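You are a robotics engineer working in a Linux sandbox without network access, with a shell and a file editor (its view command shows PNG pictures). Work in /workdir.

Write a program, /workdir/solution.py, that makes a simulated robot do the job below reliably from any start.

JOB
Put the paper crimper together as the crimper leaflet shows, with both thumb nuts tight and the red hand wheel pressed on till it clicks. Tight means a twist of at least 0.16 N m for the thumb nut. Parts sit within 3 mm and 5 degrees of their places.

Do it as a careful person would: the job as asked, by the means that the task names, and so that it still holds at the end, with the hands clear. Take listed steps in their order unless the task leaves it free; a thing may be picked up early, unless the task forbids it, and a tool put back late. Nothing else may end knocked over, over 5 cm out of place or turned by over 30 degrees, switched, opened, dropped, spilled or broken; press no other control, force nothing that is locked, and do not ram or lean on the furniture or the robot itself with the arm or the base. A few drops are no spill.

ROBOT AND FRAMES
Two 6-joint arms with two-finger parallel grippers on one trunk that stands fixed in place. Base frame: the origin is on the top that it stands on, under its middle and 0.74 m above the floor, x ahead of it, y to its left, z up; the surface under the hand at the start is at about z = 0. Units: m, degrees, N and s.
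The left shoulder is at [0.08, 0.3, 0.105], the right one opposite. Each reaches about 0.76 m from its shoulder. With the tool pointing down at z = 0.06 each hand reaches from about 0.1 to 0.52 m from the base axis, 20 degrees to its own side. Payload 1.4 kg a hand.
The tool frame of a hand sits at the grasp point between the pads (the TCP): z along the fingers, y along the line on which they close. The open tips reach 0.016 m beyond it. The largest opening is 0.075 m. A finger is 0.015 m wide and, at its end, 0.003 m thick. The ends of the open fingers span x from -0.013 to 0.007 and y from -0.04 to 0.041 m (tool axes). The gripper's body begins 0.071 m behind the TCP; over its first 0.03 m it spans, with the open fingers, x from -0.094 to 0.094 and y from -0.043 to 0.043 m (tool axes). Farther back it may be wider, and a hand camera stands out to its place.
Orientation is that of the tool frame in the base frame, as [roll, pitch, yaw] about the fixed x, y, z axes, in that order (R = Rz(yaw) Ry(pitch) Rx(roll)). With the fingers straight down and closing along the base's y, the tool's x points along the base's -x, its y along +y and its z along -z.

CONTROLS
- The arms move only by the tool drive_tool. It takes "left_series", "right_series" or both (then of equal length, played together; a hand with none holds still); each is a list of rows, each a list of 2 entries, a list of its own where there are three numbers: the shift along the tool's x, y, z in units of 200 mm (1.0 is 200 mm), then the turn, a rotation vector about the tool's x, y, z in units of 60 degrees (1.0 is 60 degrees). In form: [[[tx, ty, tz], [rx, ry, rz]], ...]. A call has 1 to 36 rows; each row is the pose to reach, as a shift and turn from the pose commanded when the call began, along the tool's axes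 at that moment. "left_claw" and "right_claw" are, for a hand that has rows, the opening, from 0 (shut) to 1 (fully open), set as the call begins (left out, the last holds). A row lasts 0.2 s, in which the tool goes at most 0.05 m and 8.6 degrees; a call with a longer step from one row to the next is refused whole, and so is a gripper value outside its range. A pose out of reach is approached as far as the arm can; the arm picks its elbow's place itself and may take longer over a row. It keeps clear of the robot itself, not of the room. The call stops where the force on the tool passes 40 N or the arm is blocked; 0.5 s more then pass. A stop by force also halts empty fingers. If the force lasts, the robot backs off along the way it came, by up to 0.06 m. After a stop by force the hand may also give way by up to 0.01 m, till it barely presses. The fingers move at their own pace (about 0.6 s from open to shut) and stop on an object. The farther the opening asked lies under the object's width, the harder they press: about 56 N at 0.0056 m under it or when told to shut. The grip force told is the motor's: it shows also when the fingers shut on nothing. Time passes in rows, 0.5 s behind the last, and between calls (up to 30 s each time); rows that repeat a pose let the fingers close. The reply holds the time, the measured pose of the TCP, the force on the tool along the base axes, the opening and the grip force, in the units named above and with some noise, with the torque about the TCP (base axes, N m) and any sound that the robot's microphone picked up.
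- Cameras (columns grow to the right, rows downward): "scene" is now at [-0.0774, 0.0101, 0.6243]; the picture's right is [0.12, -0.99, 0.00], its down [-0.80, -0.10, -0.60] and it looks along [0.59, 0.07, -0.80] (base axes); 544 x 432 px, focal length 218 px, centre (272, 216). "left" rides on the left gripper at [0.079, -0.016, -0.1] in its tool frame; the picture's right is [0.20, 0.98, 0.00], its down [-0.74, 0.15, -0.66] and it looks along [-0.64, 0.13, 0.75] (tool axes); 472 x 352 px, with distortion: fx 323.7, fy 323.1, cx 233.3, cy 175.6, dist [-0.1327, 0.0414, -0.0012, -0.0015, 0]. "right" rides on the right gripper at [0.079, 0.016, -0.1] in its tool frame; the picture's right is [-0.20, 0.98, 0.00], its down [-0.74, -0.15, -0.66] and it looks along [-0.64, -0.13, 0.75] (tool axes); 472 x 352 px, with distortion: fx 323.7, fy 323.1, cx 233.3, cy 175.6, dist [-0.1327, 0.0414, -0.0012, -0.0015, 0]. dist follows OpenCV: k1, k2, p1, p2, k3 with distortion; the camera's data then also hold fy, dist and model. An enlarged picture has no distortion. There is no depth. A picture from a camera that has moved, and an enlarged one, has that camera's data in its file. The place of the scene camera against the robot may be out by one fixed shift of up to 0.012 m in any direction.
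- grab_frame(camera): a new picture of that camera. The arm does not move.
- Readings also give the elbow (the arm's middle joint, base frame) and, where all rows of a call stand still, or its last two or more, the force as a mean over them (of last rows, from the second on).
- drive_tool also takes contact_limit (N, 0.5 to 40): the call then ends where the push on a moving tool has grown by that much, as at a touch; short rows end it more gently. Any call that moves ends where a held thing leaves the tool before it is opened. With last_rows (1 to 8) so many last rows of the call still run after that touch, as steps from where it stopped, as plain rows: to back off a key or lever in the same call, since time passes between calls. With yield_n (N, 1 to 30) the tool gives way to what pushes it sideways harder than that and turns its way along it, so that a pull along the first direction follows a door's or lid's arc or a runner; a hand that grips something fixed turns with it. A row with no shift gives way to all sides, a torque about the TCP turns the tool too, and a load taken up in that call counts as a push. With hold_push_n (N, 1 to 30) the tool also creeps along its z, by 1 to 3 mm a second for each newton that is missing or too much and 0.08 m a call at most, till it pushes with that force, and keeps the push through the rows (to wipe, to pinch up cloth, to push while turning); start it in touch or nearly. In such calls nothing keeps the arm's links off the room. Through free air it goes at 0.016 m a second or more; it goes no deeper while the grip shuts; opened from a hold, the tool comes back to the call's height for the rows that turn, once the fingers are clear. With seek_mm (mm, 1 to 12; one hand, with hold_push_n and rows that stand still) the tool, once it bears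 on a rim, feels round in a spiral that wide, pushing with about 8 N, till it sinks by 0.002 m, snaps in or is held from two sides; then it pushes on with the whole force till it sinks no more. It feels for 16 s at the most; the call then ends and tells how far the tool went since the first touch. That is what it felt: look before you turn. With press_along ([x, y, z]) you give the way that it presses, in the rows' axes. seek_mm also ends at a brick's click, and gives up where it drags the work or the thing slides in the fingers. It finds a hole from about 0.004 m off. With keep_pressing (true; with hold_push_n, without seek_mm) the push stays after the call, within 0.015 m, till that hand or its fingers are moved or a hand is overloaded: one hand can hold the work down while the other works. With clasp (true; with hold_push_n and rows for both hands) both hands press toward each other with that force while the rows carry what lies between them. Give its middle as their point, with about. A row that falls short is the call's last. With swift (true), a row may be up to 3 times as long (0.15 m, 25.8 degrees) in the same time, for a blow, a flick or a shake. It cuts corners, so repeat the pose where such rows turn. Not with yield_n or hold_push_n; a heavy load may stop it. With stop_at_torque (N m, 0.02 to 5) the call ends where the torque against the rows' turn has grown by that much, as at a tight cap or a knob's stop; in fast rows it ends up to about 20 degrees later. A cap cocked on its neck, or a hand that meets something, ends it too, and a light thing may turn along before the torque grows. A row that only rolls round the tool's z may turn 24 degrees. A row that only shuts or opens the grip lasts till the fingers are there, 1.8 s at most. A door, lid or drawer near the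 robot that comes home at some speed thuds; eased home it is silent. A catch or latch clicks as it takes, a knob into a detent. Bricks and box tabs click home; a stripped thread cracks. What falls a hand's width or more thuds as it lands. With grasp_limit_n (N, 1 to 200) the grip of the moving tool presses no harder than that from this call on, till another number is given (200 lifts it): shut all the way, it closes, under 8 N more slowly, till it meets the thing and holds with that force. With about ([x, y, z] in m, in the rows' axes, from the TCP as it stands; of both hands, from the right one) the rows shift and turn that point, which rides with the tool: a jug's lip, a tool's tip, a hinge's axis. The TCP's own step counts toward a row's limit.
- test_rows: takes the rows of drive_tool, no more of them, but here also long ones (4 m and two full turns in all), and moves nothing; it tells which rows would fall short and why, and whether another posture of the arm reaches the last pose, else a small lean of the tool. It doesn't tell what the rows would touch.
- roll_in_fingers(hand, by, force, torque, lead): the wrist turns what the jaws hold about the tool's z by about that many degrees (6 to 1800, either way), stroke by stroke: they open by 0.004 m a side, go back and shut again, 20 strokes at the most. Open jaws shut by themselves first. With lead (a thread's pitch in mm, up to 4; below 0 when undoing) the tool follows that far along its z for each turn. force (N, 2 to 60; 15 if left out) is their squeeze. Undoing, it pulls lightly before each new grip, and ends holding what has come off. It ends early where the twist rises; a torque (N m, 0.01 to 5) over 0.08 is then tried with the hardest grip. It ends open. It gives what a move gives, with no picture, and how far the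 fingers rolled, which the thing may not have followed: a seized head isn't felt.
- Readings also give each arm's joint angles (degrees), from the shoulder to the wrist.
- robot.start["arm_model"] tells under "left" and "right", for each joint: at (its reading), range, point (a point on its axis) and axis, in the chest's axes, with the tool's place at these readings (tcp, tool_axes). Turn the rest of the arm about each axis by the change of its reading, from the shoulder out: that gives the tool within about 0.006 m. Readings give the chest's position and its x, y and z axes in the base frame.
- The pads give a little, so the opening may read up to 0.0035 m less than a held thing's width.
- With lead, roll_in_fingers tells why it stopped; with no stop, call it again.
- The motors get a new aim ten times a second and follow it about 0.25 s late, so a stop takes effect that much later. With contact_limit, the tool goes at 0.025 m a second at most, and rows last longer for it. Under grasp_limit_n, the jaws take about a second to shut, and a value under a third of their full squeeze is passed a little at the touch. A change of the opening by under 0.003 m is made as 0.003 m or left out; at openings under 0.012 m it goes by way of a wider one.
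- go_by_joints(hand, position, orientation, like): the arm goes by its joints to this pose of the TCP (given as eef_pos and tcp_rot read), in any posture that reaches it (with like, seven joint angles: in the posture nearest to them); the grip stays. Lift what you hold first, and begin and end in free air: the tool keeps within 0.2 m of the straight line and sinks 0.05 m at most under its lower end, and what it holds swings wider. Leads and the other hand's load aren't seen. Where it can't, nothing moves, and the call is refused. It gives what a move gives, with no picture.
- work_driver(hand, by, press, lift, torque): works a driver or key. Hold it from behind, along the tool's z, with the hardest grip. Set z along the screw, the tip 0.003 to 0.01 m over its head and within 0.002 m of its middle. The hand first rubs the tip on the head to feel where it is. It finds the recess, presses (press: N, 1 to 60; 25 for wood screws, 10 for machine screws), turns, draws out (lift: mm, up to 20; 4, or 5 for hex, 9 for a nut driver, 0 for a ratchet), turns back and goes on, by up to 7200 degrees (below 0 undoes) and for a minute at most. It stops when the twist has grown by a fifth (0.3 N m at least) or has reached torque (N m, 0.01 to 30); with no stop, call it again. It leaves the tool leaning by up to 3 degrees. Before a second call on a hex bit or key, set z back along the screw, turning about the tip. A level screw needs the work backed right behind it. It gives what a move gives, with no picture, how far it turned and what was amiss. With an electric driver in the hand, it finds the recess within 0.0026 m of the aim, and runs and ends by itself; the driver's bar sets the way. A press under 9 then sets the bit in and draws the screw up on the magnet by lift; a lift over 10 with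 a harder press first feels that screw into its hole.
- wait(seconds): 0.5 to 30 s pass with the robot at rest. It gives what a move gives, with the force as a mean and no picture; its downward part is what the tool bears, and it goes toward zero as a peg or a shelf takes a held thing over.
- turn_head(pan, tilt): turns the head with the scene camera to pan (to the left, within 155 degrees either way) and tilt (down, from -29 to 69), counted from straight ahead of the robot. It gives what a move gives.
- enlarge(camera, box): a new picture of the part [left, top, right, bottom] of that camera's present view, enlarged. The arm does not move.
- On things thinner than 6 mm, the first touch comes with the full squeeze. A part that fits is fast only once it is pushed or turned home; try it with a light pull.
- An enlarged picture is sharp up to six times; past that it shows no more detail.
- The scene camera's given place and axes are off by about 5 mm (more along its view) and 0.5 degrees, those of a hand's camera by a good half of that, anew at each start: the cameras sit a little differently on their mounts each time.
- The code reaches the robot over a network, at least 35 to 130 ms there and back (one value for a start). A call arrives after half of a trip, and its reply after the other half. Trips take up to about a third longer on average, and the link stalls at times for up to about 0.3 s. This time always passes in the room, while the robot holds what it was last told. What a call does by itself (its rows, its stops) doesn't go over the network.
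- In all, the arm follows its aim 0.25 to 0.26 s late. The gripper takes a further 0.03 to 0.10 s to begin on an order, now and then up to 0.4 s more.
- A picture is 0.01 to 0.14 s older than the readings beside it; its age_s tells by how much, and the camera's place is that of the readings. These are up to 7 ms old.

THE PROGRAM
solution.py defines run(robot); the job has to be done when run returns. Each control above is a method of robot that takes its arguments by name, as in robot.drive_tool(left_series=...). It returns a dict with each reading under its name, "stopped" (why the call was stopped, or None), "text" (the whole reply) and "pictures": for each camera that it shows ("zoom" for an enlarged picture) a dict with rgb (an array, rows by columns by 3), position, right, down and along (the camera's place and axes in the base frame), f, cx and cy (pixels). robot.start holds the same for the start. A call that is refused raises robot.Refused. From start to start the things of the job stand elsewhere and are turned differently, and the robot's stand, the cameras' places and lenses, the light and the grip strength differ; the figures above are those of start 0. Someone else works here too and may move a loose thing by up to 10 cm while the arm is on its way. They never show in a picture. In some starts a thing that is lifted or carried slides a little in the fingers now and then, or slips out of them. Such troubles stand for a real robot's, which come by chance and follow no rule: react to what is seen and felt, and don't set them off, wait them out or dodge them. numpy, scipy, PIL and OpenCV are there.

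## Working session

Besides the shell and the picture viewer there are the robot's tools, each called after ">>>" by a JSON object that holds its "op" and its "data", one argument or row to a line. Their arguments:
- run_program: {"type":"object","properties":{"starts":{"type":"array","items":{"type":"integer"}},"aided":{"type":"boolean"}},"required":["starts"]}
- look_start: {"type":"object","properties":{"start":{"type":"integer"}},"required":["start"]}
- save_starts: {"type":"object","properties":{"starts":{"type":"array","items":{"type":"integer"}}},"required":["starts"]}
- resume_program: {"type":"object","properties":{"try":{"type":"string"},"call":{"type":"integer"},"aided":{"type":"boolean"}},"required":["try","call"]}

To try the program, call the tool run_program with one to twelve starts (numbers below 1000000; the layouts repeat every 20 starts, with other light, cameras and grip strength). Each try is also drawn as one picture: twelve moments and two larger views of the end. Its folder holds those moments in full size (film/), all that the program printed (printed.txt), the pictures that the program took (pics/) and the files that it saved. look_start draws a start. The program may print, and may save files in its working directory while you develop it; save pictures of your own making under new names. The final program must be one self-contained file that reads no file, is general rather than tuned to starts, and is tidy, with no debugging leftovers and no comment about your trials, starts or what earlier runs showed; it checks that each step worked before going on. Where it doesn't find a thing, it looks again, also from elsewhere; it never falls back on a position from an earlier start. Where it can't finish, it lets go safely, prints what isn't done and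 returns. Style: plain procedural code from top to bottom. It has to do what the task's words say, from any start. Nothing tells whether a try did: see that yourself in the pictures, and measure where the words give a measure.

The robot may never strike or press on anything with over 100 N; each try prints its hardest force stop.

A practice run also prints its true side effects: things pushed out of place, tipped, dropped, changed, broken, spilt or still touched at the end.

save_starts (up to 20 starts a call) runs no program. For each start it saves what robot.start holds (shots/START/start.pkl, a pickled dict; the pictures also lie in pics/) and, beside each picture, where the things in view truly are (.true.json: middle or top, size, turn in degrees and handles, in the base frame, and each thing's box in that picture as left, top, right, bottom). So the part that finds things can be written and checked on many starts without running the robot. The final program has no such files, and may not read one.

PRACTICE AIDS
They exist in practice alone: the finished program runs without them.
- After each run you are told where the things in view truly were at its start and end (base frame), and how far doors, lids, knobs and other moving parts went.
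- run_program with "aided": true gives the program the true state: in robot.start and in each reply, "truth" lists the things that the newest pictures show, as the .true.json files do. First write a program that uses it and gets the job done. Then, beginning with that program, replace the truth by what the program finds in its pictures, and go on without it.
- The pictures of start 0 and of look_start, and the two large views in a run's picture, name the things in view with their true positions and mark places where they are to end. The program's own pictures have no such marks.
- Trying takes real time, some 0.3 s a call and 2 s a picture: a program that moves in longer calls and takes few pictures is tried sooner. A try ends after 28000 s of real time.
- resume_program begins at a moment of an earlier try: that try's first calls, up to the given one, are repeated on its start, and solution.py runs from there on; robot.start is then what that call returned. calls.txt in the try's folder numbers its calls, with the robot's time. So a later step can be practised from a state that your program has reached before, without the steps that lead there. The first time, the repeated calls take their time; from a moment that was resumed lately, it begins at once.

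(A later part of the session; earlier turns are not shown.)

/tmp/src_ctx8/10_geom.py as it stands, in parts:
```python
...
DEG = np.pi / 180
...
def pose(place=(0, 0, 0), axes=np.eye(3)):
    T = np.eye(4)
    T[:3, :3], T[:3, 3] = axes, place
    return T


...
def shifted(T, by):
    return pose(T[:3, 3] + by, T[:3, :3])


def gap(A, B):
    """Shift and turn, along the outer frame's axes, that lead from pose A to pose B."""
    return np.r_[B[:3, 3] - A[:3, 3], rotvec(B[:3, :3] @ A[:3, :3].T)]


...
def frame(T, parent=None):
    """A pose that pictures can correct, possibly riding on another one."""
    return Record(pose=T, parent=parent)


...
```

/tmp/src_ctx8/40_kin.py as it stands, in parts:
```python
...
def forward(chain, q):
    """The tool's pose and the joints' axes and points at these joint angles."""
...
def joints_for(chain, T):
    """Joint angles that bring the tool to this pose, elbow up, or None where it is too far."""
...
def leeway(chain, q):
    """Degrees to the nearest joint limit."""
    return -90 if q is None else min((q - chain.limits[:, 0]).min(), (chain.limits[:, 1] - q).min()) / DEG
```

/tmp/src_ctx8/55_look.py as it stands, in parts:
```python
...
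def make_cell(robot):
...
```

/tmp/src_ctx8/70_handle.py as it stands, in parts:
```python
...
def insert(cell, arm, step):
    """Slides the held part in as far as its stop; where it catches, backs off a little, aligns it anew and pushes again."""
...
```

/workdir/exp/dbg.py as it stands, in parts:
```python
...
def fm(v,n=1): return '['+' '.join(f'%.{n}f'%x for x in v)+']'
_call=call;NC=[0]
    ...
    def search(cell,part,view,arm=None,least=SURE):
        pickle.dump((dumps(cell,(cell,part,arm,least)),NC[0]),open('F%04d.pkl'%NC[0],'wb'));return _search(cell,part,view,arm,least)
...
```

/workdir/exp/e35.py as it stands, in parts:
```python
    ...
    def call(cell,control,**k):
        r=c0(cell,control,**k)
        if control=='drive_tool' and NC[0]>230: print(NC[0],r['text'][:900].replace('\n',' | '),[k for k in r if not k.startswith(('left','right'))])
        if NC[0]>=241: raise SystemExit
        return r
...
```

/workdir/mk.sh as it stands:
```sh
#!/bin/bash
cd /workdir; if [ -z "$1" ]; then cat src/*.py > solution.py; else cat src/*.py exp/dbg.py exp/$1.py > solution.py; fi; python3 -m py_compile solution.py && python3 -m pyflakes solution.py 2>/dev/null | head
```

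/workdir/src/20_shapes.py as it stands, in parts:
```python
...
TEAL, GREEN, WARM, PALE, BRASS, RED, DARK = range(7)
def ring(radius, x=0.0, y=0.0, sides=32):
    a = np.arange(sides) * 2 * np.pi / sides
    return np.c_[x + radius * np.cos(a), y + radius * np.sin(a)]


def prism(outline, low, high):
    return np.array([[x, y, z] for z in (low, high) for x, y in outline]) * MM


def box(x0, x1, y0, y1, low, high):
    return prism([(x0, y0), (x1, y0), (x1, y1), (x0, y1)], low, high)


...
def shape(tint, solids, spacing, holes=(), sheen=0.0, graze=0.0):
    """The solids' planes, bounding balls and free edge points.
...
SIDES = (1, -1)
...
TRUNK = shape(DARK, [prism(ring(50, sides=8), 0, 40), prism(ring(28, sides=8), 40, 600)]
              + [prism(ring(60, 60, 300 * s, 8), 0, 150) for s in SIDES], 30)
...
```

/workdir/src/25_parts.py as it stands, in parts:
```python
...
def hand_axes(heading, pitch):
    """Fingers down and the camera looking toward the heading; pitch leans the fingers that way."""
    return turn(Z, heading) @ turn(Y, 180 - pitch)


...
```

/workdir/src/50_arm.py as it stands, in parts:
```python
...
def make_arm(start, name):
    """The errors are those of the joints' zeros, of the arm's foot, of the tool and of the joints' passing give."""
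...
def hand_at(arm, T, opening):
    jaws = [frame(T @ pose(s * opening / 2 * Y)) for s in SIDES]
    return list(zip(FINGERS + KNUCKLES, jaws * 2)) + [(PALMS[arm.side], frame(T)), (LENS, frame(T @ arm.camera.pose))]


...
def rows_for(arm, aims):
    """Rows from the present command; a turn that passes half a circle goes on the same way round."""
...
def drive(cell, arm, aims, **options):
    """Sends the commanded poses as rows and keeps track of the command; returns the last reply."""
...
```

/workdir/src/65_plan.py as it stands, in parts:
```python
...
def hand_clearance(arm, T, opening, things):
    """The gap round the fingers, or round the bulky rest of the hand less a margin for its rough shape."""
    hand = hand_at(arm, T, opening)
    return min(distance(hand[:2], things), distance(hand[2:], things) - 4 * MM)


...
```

```bash
cd /workdir && ls runs/035_start25; grep -n -i "out of reach" -r runs/035_start25/*.txt | cut -c1-1500 | head -3;  sed -n 1,400p runs/034_start26/log.txt | grep -E '^>|^   [!t]' | grep -v -E 'search|twist' | cut -c1-170 | sed -n 15,90p
```

```text
L027.jpg
L027.pkl
L028.jpg
L028.pkl
L029.jpg
L029.pkl
calls.txt
film
film.png
log.txt
pics
printed.txt
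s3.pkl
solution.py
runs/035_start25/printed.txt:2:235 time_s: 284.7 | left_eef_pos: [0.2815, 0.4048, 0.1544] | left_tcp_rot: [178.8, 16.3, -156.2] | left_ft_force: [-0.9, -0.2, -0.6] | left_wrist_torque: [0.02, -0.04, 0.0] | left_grip_width: 0.0427 | left_grip_force: 0.0 | left_joint angles: [-24.5, -11.0, 0.0, 107.1, 67.5, 91.0, -0.7] | left_elbow: [0.033, 0.2871, 0.3638] | right_eef_pos: [0.2264, -0.2371, 0.0544] | right_tcp_rot: [-179.8, 11.7, -159.4] | right_ft_force: [-1.0, 0.9, 2.8] | right_wrist_torque: [-0.07, 0.09, -0.07] | right_grip_width: 0.0299 | right_grip_force: 0.0 | right_joint angles: [20.9, -21.0, 0.0, 136.8, 52.5, 90.3, 0.2] | right_elbow: [-0.01, -0.3271, 0.3521] | right hand out of reach, approached as far as the arm can: row 2 (row 2: the arm would meet the robot's body; short by 0.01 m and 0.0 degrees) | right joints allow a turn about the tool's z of: [130.0, 0.0] | chest position: [-0.0001, 0.0, 0.105] | chest axes: [[1.0, 0.0, 0.0], [0.0, 1.0, 0.0], [0. ['stopped', 'text', 'time_s', 'chest position', 'chest axes', 'head pan, tilt', 'pictures']
runs/035_start25/printed.txt:3:239 time_s: 286.1 | left_eef_pos: [0.2815, 0.4047, 0.1544] | left_tcp_rot: [178.8, 16.3, -156.2] | left_ft_force: [-1.4, 0.2, 0.4] | left_wrist_torque: [0.03, 0.01, -0.02] | left_grip_width: 0.0427 | left_grip_force: 0.0 | left_joint angles: [-24.5, -11.0, 0.0, 107.1, 67.5, 91.0, -0.7] | left_elbow: [0.033, 0.2871, 0.3638] | right_eef_pos: [0.227, -0.237, 0.0545] | right_tcp_rot: [-179.8, 11.9, -159.4] | right_ft_force: [-0.4, 0.9, 2.6] | right_wrist_torque: [-0.04, 0.07, -0.09] | right_grip_width: 0.0299 | right_grip_force: 0.0 | right_joint angles: [20.9, -21.0, 0.0, 136.8, 52.3, 90.3, 0.2] | right_elbow: [-0.01, -0.3271, 0.3521] | right hand out of reach, approached as far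 as the arm can: row 1 (row 1: the arm would meet the robot's body; short by 0.007 m and 0.0 degrees) | right joints allow a turn about the tool's z of: [130.0, 0.0] | chest position: [-0.0001, 0.0, 0.105] | chest axes: [[1.0, 0.0, 0.0], [0.0, 1.0, 0.0], [0.0, ['stopped', 'text', 'time_s', 'chest position', 'chest axes', 'head pan, tilt', 'pictures']
runs/035_start25/printed.txt:4:240 time_s: 286.9 | left_eef_pos: [0.2815, 0.4047, 0.1544] | left_tcp_rot: [178.8, 16.3, -156.2] | left_ft_force: [-1.5, 0.2, -0.4] | left_wrist_torque: [0.01, -0.05, 0.02] | left_grip_width: 0.0427 | left_grip_force: 0.1 | left_joint angles: [-24.5, -11.0, 0.0, 107.1, 67.5, 91.0, -0.7] | left_elbow: [0.033, 0.2871, 0.3638] | right_eef_pos: [0.2269, -0.237, 0.0545] | right_tcp_rot: [-179.8, 11.9, -159.4] | right_ft_force: [0.0, 1.1, 1.8] | right_wrist_torque: [-0.11, 0.09, -0.12] | right_grip_width: 0.0299 | right_grip_force: 0.1 | right_joint angles: [20.9, -21.0, 0.0, 136.8, 52.3, 90.3, 0.2] | right_elbow: [-0.01, -0.3271, 0.3521] | right hand out of reach, approached as far as the arm can: row 1 (row 1: the arm would meet the robot's body; short by 0.007 m and 0.0 degrees) | right joints allow a turn about the tool's z of: [130.0, 0.0] | chest position: [-0.0001, 0.0, 0.105] | chest axes: [[1.0, 0.0, 0.0], [0.0, 1.0, 0.0], [0.0 ['stopped', 'text', 'time_s', 'chest position', 'chest axes', 'head pan, tilt', 'pictures']
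> insert c87 True cpu3
> check_seat c92 True cpu0
>>> driving roller True c92 real 86
> choose c97 idler roller direct left c2.7 w27 -90/25>-90/25 op 16 16 from [19 195 27 0 -0 0] cpu0
> take c112 True cpu1
> insert c139 True cpu3
> check_seat c144 True cpu0
>>> idler roller True c144 real 84
> choose c149 left pressure block direct left c2.9 w14 -0/15>-1/15 op 16 16 from [-87 -56 30 0 -0 0] cpu1
> take c164 True cpu2
> insert c192 True cpu2
> check_seat c197 True cpu0
>>> left pressure block True c197 real 76
> choose c203 right pressure block direct left c15.6 w46 -164/-30>-91/60 op 16 16 from [-128 -112 6 76 -57 -57] cpu1
   t 205 left hand would fall short: row 13, 14, 15, 16 (row 13: the arm would meet the other arm; short by 0.013 m and 2.0 degrees; another posture of the arm reaches th
   t 206 left hand would fall short: row 14, 15, 16, 17 (row 14: the arm would meet the other arm; short by 0.012 m and 2.0 degrees; another posture of the arm reaches th
   t 207 left hand would fall short: row 16, 17 (row 16: the arm would meet the other arm; short by 0.022 m and 4.0 degrees; another posture of the arm reaches the last p
> take c225 False cpu3
> free_hand c225 None cpu0
   t 226 left hand would fall short: row 2, 3, 4, 5, 6, 7, 8, 9, 10, 11, 12, 13, 14, 15, 16 (row 2: joint 4 at its end (1 is at the shoulder); short by 0.016 m and 0.0 de
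   t 227 left hand would fall short: row 2, 3, 4, 5, 6, 7, 8, 9, 10, 11 (row 2: joint 4 at its end (1 is at the shoulder); short by 0.031 m and 0.0 degrees; another postu
   t 228 left hand would fall short: row 2, 3, 4, 5, 6, 7, 8, 9, 10, 11, 12, 13, 14 (row 2: joint 4 at its end (1 is at the shoulder); short by 0.031 m and 0.0 degrees; a
   t 229 left hand would fall short: row 2, 3, 4, 5, 6, 7, 8, 9, 10, 11, 12, 13, 14, 15, 16, 17, 18, 19 (row 2: joint 4 at its end (1 is at the shoulder); short by 0.027 
> travel FAILED left [-26 411 150 -36 161 5]
   t 231 left hand would fall short: row 1, 2, 3, 4, 5, 6, 7, 8, 9, 10, 11 (row 1: joint 4 at its end (1 is at the shoulder); short by 0.027 m and 2.0 degrees; another po
   t 232 left hand would fall short: row 1, 2, 3, 4, 5, 6, 7, 8, 9, 10, 11, 12, 13, 14, 15, 16 (row 1: joint 4 at its end (1 is at the shoulder); short by 0.027 m and 2.0
   t 233 left hand would fall short: row 1, 2, 3, 4, 5, 6, 7, 8, 9 (row 1: joint 4 at its end (1 is at the shoulder); short by 0.038 m and 5.0 degrees; another posture of
   t 234 left hand would fall short: row 1, 2, 3, 4, 5, 6, 7, 8, 9, 10, 11, 12, 13, 14, 15, 16 (row 1: joint 4 at its end (1 is at the shoulder); short by 0.038 m and 5.0
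> travel FAILED left [-26 411 150 -36 161 5]
   t 237 left hand would fall short: row 5, 6, 7, 8 (row 5: the arm would meet the other arm; short by 0.016 m and 3.0 degrees; another posture of the arm reaches the las
   t 238 left hand would fall short: row 3, 4, 5, 7, 8, 9, 10, 11, 12 (row 3: the arm would meet the other arm; short by 0.013 m and 3.0 degrees; another posture of the a
> travel FAILED left [-26 411 150 -36 161 5]
> choose c244 right pressure block direct right c15.6 w46 -164/-35>89/55 op 16 16 from [-128 -112 7 76 -57 -57] cpu1
   t 245 right hand would fall short: row 18, 19, 20, 21 (row 18: the arm would meet the robot's body; short by 0.004 m and 2.0 degrees; no clear posture reaches the last
   t 246 right hand would fall short: row 22, 23 (row 22: the arm would meet the robot's body; short by 0.005 m and 0.0 degrees; no clear posture reaches the last pose fr
   t 247 right hand would fall short: row 24, 25 (row 24: the arm would meet the robot's body; short by 0.006 m and 0.0 degrees; no clear posture reaches the last pose fr
   t 248 right hand would fall short: row 26, 27 (row 26: the arm would meet the robot's body; short by 0.005 m and 0.0 degrees; no clear posture reaches the last pose fr
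   t 249 right hand would fall short: row 30, 31 (row 30: the arm would meet the robot's body; short by 0.006 m and 0.0 degrees; no clear posture reaches the last pose fr
   t 250 right hand would fall short: row 34, 35 (row 34: the arm would meet the robot's body; short by 0.006 m and 0.0 degrees; no clear posture reaches the last pose fr
   t 251 right hand would fall short: row 21 (row 21: the arm would meet the robot's body; short by 0.011 m and 0.0 degrees; no clear posture reaches the last pose from h
> travel FAILED right [-137 -115 59 -165 -24 -52]
> take c251 False cpu2
> free_hand c251 None cpu0
   t 252 left hand would fall short: row 1, 2 (row 1: joint 4 at its end (1 is at the shoulder); short by 0.044 m and 5.0 degrees; another posture of the arm reaches the 
   t 253 left hand would fall short: row 1, 2 (row 1: joint 4 at its end (1 is at the shoulder); short by 0.044 m and 5.0 degrees; another posture of the arm reaches the 
   t 254 left hand would fall short: row 1, 2 (row 1: joint 4 at its end (1 is at the shoulder); short by 0.044 m and 5.0 degrees; another posture of the arm reaches the 
   t 255 left hand would fall short: row 1, 2 (row 1: joint 4 at its end (1 is at the shoulder); short by 0.044 m and 5.0 degrees; another posture of the arm reaches the 
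   t 256 left hand would fall short: row 1, 2 (row 1: joint 4 at its end (1 is at the shoulder); short by 0.043 m and 5.0 degrees; another posture of the arm reaches the 
   t 257 left hand would fall short: row 1, 2 (row 1: joint 4 at its end (1 is at the shoulder); short by 0.038 m and 4.0 degrees; another posture of the arm reaches the 
   t 258 left hand would fall short: row 1, 2, 3, 4 (row 1: joint 4 at its end (1 is at the shoulder); short by 0.039 m and 3.0 degrees; another posture of the arm reache
> travel FAILED left [-27 411 150 -37 161 5]
   t 260 left hand would fall short: row 1 (row 1: joint 4 at its end (1 is at the shoulder); short by 0.036 m and 6.0 degrees; another posture of the arm reaches the las
   t 261 left hand would fall short: row 1 (row 1: joint 4 at its end (1 is at the shoulder); short by 0.036 m and 6.0 degrees; another posture of the arm reaches the las
   t 262 left hand would fall short: row 1 (row 1: joint 4 at its end (1 is at the shoulder); short by 0.036 m and 6.0 degrees; another posture of the arm reaches the las
   t 263 left hand would fall short: row 1 (row 1: joint 4 at its end (1 is at the shoulder); short by 0.036 m and 6.0 degrees; another posture of the arm reaches the las
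   t 264 left hand would fall short: row 1 (row 1: joint 4 at its end (1 is at the shoulder); short by 0.037 m and 6.0 degrees; another posture of the arm reaches the las
   t 265 left hand would fall short: row 1 (row 1: joint 4 at its end (1 is at the shoulder); short by 0.037 m and 7.0 degrees; another posture of the arm reaches the las
   t 266 left hand would fall short: row 1, 2, 3 (row 1: joint 4 at its end (1 is at the shoulder); short by 0.04 m and 7.0 degrees; another posture of the arm reaches th
> travel FAILED left [-27 411 150 -37 161 5]
   t 268 left hand would fall short: row 1 (row 1: joint 4 at its end (1 is at the shoulder); short by 0.018 m and 4.0 degrees; another posture of the arm reaches the las
   t 269 left hand would fall short: row 1 (row 1: joint 4 at its end (1 is at the shoulder); short by 0.018 m and 4.0 degrees; another posture of the arm reaches the las
   t 270 left hand would fall short: row 1 (row 1: joint 4 at its end (1 is at the shoulder); short by 0.018 m and 4.0 degrees; another posture of the arm reaches the las
   t 271 left hand would fall short: row 1 (row 1: joint 4 at its end (1 is at the shoulder); short by 0.018 m and 4.0 degrees; another posture of the arm reaches the las
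   t 272 left hand would fall short: row 1 (row 1: joint 4 at its end (1 is at the shoulder); short by 0.018 m and 4.0 degrees; another posture of the arm reaches the las
   t 273 left hand would fall short: row 1 (row 1: joint 4 at its end (1 is at the shoulder); short by 0.029 m and 6.0 degrees; another posture of the arm reaches the las
   t 274 left hand would fall short: row 1, 2, 3 (row 1: joint 4 at its end (1 is at the shoulder); short by 0.031 m and 6.0 degrees; another posture of the arm reaches t
> travel FAILED left [-27 411 150 -37 161 5]
> choose c277 right pressure block direct right c19.0 w46 16/50>-91/-40 op 16 16 from [-128 -112 7 76 -57 -57] cpu1
> take c291 True cpu1
> insert c372 True cpu4
> check_seat c377 True cpu0
>>> right pressure block True c377 real 184
> travel FAILED left [-26 411 150 -37 161 5]
   t 381 left hand would fall short: row 1 (row 1: joint 4 at its end (1 is at the shoulder); short by 0.015 m and 2.0 degrees; another posture of the arm reaches the las
   t 382 left hand would fall short: row 1 (row 1: joint 4 at its end (1 is at the shoulder); short by 0.015 m and 2.0 degrees; another posture of the arm reaches the las
   t 383 left hand would fall short: row 1 (row 1: joint 4 at its end (1 is at the shoulder); short by 0.015 m and 2.0 degrees; another posture of the arm reaches the las
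```

```bash
cd /workdir && cp -r src /tmp/src_ctx9 && cat > exp/e36.py <<'EOF'

import re
def run(robot):
    cell=make_cell(robot);arm=cell.arms[1];out=[]
    p0=arm.chain.points[0];print('axis',p0,arm.chain.points[1])
    for az,rel_,pitch,z in product((-10,25,55,80,100),(0,50,-50,100,-100),(-35,-10,15,40,60),(0.025,)):
        Ts=[pose(np.r_[p0[:2]+r*np.array([np.cos(az*DEG),np.sin(az*DEG)]),z],hand_axes(az+rel_,pitch)) for r in np.arange(0.36,0.09,-0.009)]
        qs=[joints_for(arm.chain,T) for T in Ts]
        ok=[leeway(arm.chain,q)>1 for q in qs]
        if not any(ok): continue
        i0=ok.index(True);i1=i0+(ok[i0:]+[False]).index(False)
        Ts=Ts[i0:i1]
        up=joints_for(arm.chain,shifted(Ts[0],0.0*Z))
        pre=[forward(arm.chain,arm.q+(up-arm.q)*k/5)[0] for k in range(1,5)]
        t=_call(cell,'test_rows',**rows_for(arm,pre+Ts))['text']
        out.append((az,rel_,pitch,Ts,t))
    pickle.dump(out,open('reach.pkl','wb'))
    # go_by_joints with tiny moves
    def gj(T):
        q=np.insert(arm.q/DEG,2,0)
        r=call(cell,'go_by_joints',hand=arm.name,position=list(T[:3,3]),orientation=list(Rotation.from_matrix(T[:3,:3]).as_euler('xyz',degrees=True)),like=list(q))
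        arm.command=T
        print('gj',r['time_s'],fm(gap(T,arm.reading)*U),r['stopped'],r['text'][-200:].replace('\n','|'))
    def probe():
        res=[]
        for s in (1,-1,1,-1):
            q=joints_for(arm.chain,arm.command);c=arm.command
            drive(cell,arm,[forward(arm.chain,q+s*2.5*DEG)[0]]*4+[c]*4);res.append((arm.q-q)/DEG)
        print('probe',fm(np.mean(res,0),2),fm((res[0]-res[1])/2,2))
    probe()
    gj(arm.reading);probe()
    gj(shifted(arm.command,0.004*X));probe()
    gj(shifted(arm.command,-0.02*Y));probe()
EOF
./mk.sh e36
```

```text
(no output)
```

>>> {"op": "run_program", "data": {
  "starts": [0]
}}

```text
start 0: the program ran to its end; ended at 44 s after 134 calls; force stops 0; side effects: none; picture: runs/038_start0/film.png
truly, at the start (base frame, m): driving roller middle [0.265, 0.14, 0.024], turned 10.0 degrees; idler roller middle [0.327, 0.146, 0.024], turned -5.0 degrees; pressure block middle [0.225, -0.196, 0.023], turned -56.0 degrees; pressure block middle [0.231, -0.116, 0.023], turned 3.0 degrees; bridge plate middle [0.363, -0.236, 0.023], turned -90.0 degrees; thumb nut middle [0.446, -0.154, 0.017], turned -83.0 degrees; thumb nut middle [0.392, -0.035, 0.017], turned -144.0 degrees; hand wheel middle [0.404, 0.136, 0.03], turned -180.0 degrees; crimper project board middle [0.337, -0.05, 0.014], turned -90.0 degrees; crimper stand middle [0.305, -0.05, 0.064], turned -90.0 degrees; crimper leaflet middle [0.589, -0.053, 0.133], turned -87.0 degrees; purple scrapbook album middle [0.617, 0.525, 0.048], turned -95.0 degrees; grey scrapbook album middle [0.617, 0.525, 0.016], turned -87.0 degrees; red twine spool middle [0.677, -0.58, 0.04], turned 90.0 degrees; green twine spool middle [0.637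, -0.66, 0.04], turned 90.0 degrees
truly, at the end (base frame, m): driving roller middle [0.265, 0.14, 0.024], turned 10.0 degrees; idler roller middle [0.327, 0.146, 0.024], turned -5.0 degrees; pressure block middle [0.225, -0.196, 0.023], turned -56.0 degrees; pressure block middle [0.231, -0.116, 0.023], turned 3.0 degrees; bridge plate middle [0.363, -0.236, 0.023], turned -90.0 degrees; thumb nut middle [0.446, -0.154, 0.017], turned -83.0 degrees; thumb nut middle [0.392, -0.035, 0.017], turned -144.0 degrees; hand wheel middle [0.404, 0.136, 0.03], turned -180.0 degrees; crimper project board middle [0.337, -0.05, 0.014], turned -90.0 degrees; crimper stand middle [0.305, -0.05, 0.064], turned -90.0 degrees; crimper leaflet middle [0.589, -0.053, 0.133], turned -87.0 degrees; purple scrapbook album middle [0.617, 0.525, 0.048], turned -95.0 degrees; grey scrapbook album middle [0.617, 0.525, 0.016], turned -87.0 degrees; red twine spool middle [0.677, -0.58, 0.04], turned 90.0 degrees; green twine spool middle [0.637, -0.66, 0.04], turned 90.0 degrees
axis [ 0.06 -0.3   0.06] [ 0.08 -0.3   0.1 ]
probe [0.05 0.44 -0.23 0.09 0.06 0.00] [0.21 1.13 1.22 0.38 0.61 0.76]
gj 16.1 [0.4 -0.3 0.2 0.1 -0.1 -0.1] None , 0.0, 72.0, 81.3, 88.7, -1.6]|right_elbow: [0.193, -0.3001, 0.344]|chest position: [-0.0001, 0.0001, 0.105]|chest axes: [[1.0, 0.0, 0.0], [0.0, 1.0, 0.0], [0.0, 0.0, 1.0]]|head pan, tilt: [7.0, 53.3]
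probe [0.16 0.01 0.37 -0.18 0.25 0.06] [0.46 1.29 0.76 0.67 0.73 0.76]
gj 25.5 [0.5 -0.3 4.1 0.4 -1.4 0.7] None , 0.0, 71.2, 81.0, 88.4, -2.4]|right_elbow: [0.192, -0.3002, 0.344]|chest position: [-0.0001, 0.0001, 0.105]|chest axes: [[1.0, 0.0, 0.0], [0.0, 1.0, 0.0], [0.0, 0.0, 1.0]]|head pan, tilt: [7.0, 53.3]
probe [-0.03 0.19 0.12 -0.11 0.14 -0.05] [0.17 1.31 0.87 0.68 0.74 0.52]
gj 34.9 [4.1 4.1 9.3 0.4 -2.6 -0.5] None  0.0, 70.0, 81.2, 88.3, -3.6]|right_elbow: [0.192, -0.3049, 0.3439]|chest position: [-0.0001, 0.0001, 0.105]|chest axes: [[1.0, 0.0, 0.0], [0.0, 1.0, 0.0], [0.0, 0.0, 1.0]]|head pan, tilt: [7.0, 53.3]
probe [0.11 -0.01 0.59 -0.30 0.19 0.02] [0.23 1.21 0.92 0.63 0.53 0.78]
```

```bash
cd /workdir && cat > /tmp/r.py <<'EOF'
exec(open('/workdir/tools/dev.py').read())
import re
out=pickle.load(open('/workdir/runs/038_start0/reach.pkl','rb'))
start=pickle.load(open('/workdir/shots/0/start.pkl','rb'))
arm=make_arm(start,'right')
for az,rel,pitch,Ts,t in out:
    m=re.search(r'\(row (\d+): ([^;]*);',t)
    r=lambda T:1e3*np.linalg.norm(T[:2,3]-[0.06,-0.3])
    if m:
        k=int(m.group(1))-5
        T=Ts[max(k,0)]
        hand=hand_at(arm,T,0.03)
        print(az,rel,pitch,'k',k,'of',len(Ts),'r %.0f'%r(T),m.group(2)[-18:],'mine %.0f'%(1e3*hand_clearance(arm,T,0.03,[(TRUNK,frame(np.eye(4)))])),fm(joints_for(arm.chain,T)/DEG,0))
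    else: print(az,rel,pitch,'ok to r %.0f'%r(Ts[-1]),'mine %.0f'%(1e3*hand_clearance(arm,Ts[-1],0.03,[(TRUNK,frame(np.eye(4)))])))
EOF
python3 /tmp/r.py | grep -E '^(25|80|100) '
```

```text
25 0 -35 k 18 of 19 r 90 t the robot's body mine 6 [25 12 133 70 90 -0]
25 0 -10 k 25 of 31 r 135 t the robot's body mine -9 [25 -5 136 59 90 -0]
25 0 15 k 19 of 31 r 189 t the robot's body mine -4 [25 -19 143 41 90 -0]
25 0 40 k 18 of 29 r 198 t the robot's body mine -16 [25 -46 161 25 90 -0]
25 0 60 ok to r 252 mine 16
25 50 -35 k 24 of 26 r 99 t the robot's body mine 1 [54 9 136 68 102 -18]
25 50 -10 k 28 of 31 r 108 t the robot's body mine -11 [45 -16 145 61 95 -30]
25 50 15 k 27 of 31 r 117 t the robot's body mine 1 [25 -39 152 57 79 -49]
25 50 40 k 27 of 31 r 117 t the robot's body mine -17 [-14 -43 157 65 50 -88]
25 50 60 ok to r 153 mine 10
25 -50 -35 ok to r 90 mine 12
25 -50 -10 k 30 of 31 r 90 t the robot's body mine 3 [3 -21 147 62 85 28]
25 -50 15 k 27 of 31 r 117 t the robot's body mine 3 [25 -39 152 57 101 49]
25 -50 40 k 26 of 31 r 126 t the robot's body mine -9 [60 -42 156 62 130 84]
25 -50 60 ok to r 153 mine 12
25 100 -35 k 24 of 31 r 144 t the robot's body mine 32 [72 -1 146 58 117 -48]
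25 100 -10 k 25 of 31 r 135 t the robot's body mine 24 [55 -24 149 59 99 -70]
25 100 15 k 26 of 31 r 126 t the robot's body mine 16 [25 -31 149 65 75 -101]
25 100 40 ok to r 351 mine 996
25 -100 -35 k 27 of 31 r 117 t the robot's body mine 8 [-29 -4 149 61 66 40]
25 -100 -10 k 26 of 31 r 126 t the robot's body mine 16 [-7 -27 150 60 81 68]
25 -100 15 k 26 of 31 r 126 t the robot's body mine 16 [25 -31 149 65 105 101]
25 -100 40 ok to r 351 mine 996
80 0 -35 k 2 of 19 r 234 t the robot's body mine 15 [80 38 93 84 90 -0]
80 0 -10 k 25 of 31 r 135 t the robot's body mine -8 [80 -5 136 59 90 -0]
80 0 15 k 19 of 31 r 189 t the robot's body mine -7 [80 -19 143 41 90 -0]
80 0 40 k 12 of 29 r 252 t the robot's body mine 34 [80 -27 155 12 90 -0]
80 0 60 k 1 of 13 r 351 t the robot's body mine 13 [80 -6 157 -31 90 -0]
80 50 -35 k 0 of 26 r 315 t the robot's body mine -2 [94 46 77 86 110 -31]
80 50 -10 k 4 of 31 r 324 t the robot's body mine 14 [88 28 94 65 97 -41]
80 50 15 k 6 of 31 r 306 t the robot's body mine 10 [80 9 117 44 79 -49]
80 50 40 k 21 of 31 r 171 t the robot's body mine 36 [56 -32 153 46 52 -70]
80 50 60 k 19 of 24 r 189 t the robot's body mine 43 [40 -20 155 45 30 -90]
80 -50 -35 k 21 of 26 r 126 t the robot's body mine 46 [54 13 131 68 76 20]
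80 -50 -10 k 26 of 31 r 126 t the robot's body mine 37 [62 -12 141 59 85 32]
80 -50 15 k 0 of 31 r 360 t the robot's body mine -29 [80 20 103 47 101 49]
80 -50 40 k 0 of 31 r 360 t the robot's body mine -23 [90 10 121 26 124 53]
80 -50 60 k 0 of 24 r 360 t the robot's body mine -26 [98 9 134 5 144 52]
80 100 -35 k 0 of 31 r 360 t the robot's body mine -22 [101 30 103 54 124 -77]
80 100 -10 k 0 of 31 r 360 t the robot's body mine -15 [92 22 103 55 100 -88]
80 100 15 k 22 of 31 r 162 t the robot's body mine 47 [80 -21 143 60 75 -101]
80 100 40 ok to r 351 mine 48
80 -100 -35 k 22 of 31 r 162 t the robot's body mine 55 [37 1 143 57 61 52]
80 -100 -10 k 22 of 31 r 162 t the robot's body mine 51 [55 -18 145 55 80 74]
80 -100 15 k 9 of 31 r 279 t the robot's body mine -13 [80 6 120 56 105 100]
80 -100 40 ok to r 351 mine 16
100 0 -35 k 0 of 19 r 252 t the robot's body mine -27 [100 42 86 87 90 -0]
100 0 -10 k 0 of 31 r 360 t the robot's body mine -25 [100 42 72 76 90 -0]
100 0 15 k 0 of 31 r 360 t the robot's body mine -25 [100 18 105 41 90 -0]
100 0 40 k 0 of 29 r 360 t the robot's body mine -26 [100 1 134 5 90 -0]
100 0 60 k 0 of 13 r 360 t the robot's body mine -23 [100 -4 155 -31 90 -0]
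100 50 -35 k -1 of 26 r 315 t the robot's body mine -26 [114 46 77 86 110 -31]
100 50 -10 k 0 of 31 r 360 t the robot's body mine -12 [108 36 82 69 97 -42]
100 50 15 k 0 of 31 r 360 t the robot's body mine -28 [100 20 103 47 79 -49]
100 50 40 k 0 of 31 r 360 t the robot's body mine -29 [90 10 121 26 56 -53]
100 50 60 k 0 of 24 r 360 t the robot's body mine -29 [82 9 134 5 36 -52]
100 -50 -35 k 0 of 26 r 315 t the robot's body mine -24 [86 46 77 86 70 31]
100 -50 -10 k 0 of 31 r 360 t the robot's body mine -10 [92 36 82 69 83 42]
100 -50 15 k 0 of 31 r 360 t the robot's body mine -21 [100 20 103 47 101 49]
100 -50 40 k -1 of 31 r 360 t the robot's body mine -27 [110 10 121 26 124 53]
100 -50 60 k -1 of 24 r 360 t the robot's body mine -27 [118 9 134 5 144 52]
100 100 -35 k -1 of 31 r 360 t the robot's body mine -15 [121 30 103 54 124 -77]
100 100 -10 k -1 of 31 r 360 t the robot's body mine -23 [112 22 103 55 100 -88]
100 100 15 k 0 of 31 r 360 t the robot's body mine -22 [100 23 98 61 75 -100]
100 100 40 k 0 of 2 r 360 t the robot's body mine -23 [89 32 89 75 53 -117]
100 -100 -35 k 0 of 31 r 360 t the robot's body mine -13 [79 30 103 54 56 77]
100 -100 -10 k 0 of 31 r 360 t the robot's body mine -20 [88 22 103 55 80 88]
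100 -100 15 k 0 of 31 r 360 t the robot's body mine -21 [100 23 98 61 105 100]
100 -100 40 k 0 of 2 r 360 t the robot's body mine -21 [111 32 89 75 127 117]
```

```bash
cd /workdir && cat > /tmp/r.py <<'EOF'
exec(open('/workdir/tools/dev.py').read())
import re
out=pickle.load(open('/workdir/runs/038_start0/reach.pkl','rb'))
start=pickle.load(open('/workdir/shots/0/start.pkl','rb'))
arm=make_arm(start,'right')
bad,good=[],[]
for az,rel,pitch,Ts,t in out:
    m=re.search(r'\(row (\d+): ([^;]*);',t)
    k=int(m.group(1))-5 if m else len(Ts)
    if m and k>=0 and Ts[k][0,3]>0.11 and 'body' in m.group(2): bad.append(((az,rel,pitch),Ts[k]))
    good+=[((az,rel,pitch),T) for T in Ts[max(0,k-5):max(k,0)] if T[0,3]>0.11]
bad.append(('s25',pose((0.2264,-0.2371,0.05),hand_axes(20.6,11.7))))
print(len(bad),len(good))
for R,H,F,B in [(60,150,0,40),(72,150,60,100),(72,175,60,100),(80,175,70,100),(80,175,70,150),(88,150,70,100),(88,175,80,120)]:
    TR=shape(DARK,[prism(ring(50,sides=8),0,40),prism(ring(28,sides=8),40,600),box(-50,F,-300,300,0,B)]+[prism(ring(R,60,300*s,12),0,H) for s in SIDES],30)
    c=lambda T:1e3*hand_clearance(arm,T,0.03,[(TR,frame(np.eye(4)))])
    b=[(n,c(T)) for n,T in bad];g=np.array([c(T) for n,T in good])
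    print(R,H,F,B,'missed',[(n,round(v)) for n,v in b if v>1],'lost',(g<1).sum())
EOF
python3 /tmp/r.py
```

```text
63 346
60 150 0 40 missed [((-10, 0, -35), 3), ((-10, 50, 40), 19), ((-10, -50, -10), 4), ((-10, 100, -35), 9), ((-10, 100, -10), 15), ((-10, 100, 15), 14), ((-10, -100, -35), 16), ((-10, -100, -10), 16), ((-10, -100, 15), 16), ((25, 0, -35), 2), ((25, -50, -10), 3), ((25, 100, -35), 35), ((25, 100, -10), 23), ((25, 100, 15), 15), ((25, -100, -35), 8), ((25, -100, -10), 17), ((25, -100, 15), 17), ((55, 0, -35), 10), ((55, 0, 40), 25), ((55, 50, -35), 19), ((55, 50, -10), 4), ((55, 50, 15), 14), ((55, 50, 40), 10), ((55, 50, 60), 10), ((55, -50, -10), 3), ((55, 100, -35), 19), ((55, 100, -10), 35), ((55, 100, 15), 33), ((55, -100, -35), 17), ((55, -100, -10), 25), ((55, -100, 15), 35), ((80, 0, 60), 13), ((80, 50, -10), 14), ((80, 50, 15), 10)] lost 26
72 150 60 100 missed [((-10, 50, 40), 7), ((-10, 100, -10), 3), ((-10, 100, 15), 3), ((-10, -100, -35), 4), ((-10, -100, -10), 4), ((-10, -100, 15), 4), ((25, 100, -35), 12), ((25, 100, -10), 12), ((25, 100, 15), 3), ((25, -100, -10), 5), ((25, -100, 15), 5), ((55, 0, 40), 13), ((55, 50, 15), 3), ((55, 50, 40), 3), ((55, -100, -35), 6), ((55, -100, -10), 14)] lost 106
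72 175 60 100 missed [((-10, 50, 40), 11), ((-10, 100, -10), 3), ((-10, 100, 15), 3), ((-10, -100, -35), 4), ((-10, -100, -10), 4), ((-10, -100, 15), 4), ((25, 100, -35), 12), ((25, 100, -10), 12), ((25, 100, 15), 3), ((25, -100, -10), 5), ((25, -100, 15), 5), ((55, 0, 40), 13), ((55, 50, 15), 3), ((55, 50, 40), 3), ((55, -100, -35), 6), ((55, -100, -10), 14)] lost 108
80 175 70 100 missed [((-10, 50, 40), 3), ((25, 100, -35), 2), ((25, 100, -10), 4), ((55, 0, 40), 5), ((55, -100, -10), 7)] lost 152
80 175 70 150 missed [((-10, 50, 40), 3), ((25, 100, -10), 4), ((55, 0, 40), 5), ((55, -100, -10), 7)] lost 158
88 150 70 100 missed [((25, 100, -35), 2)] lost 192
88 175 80 120 missed [] lost 206
```

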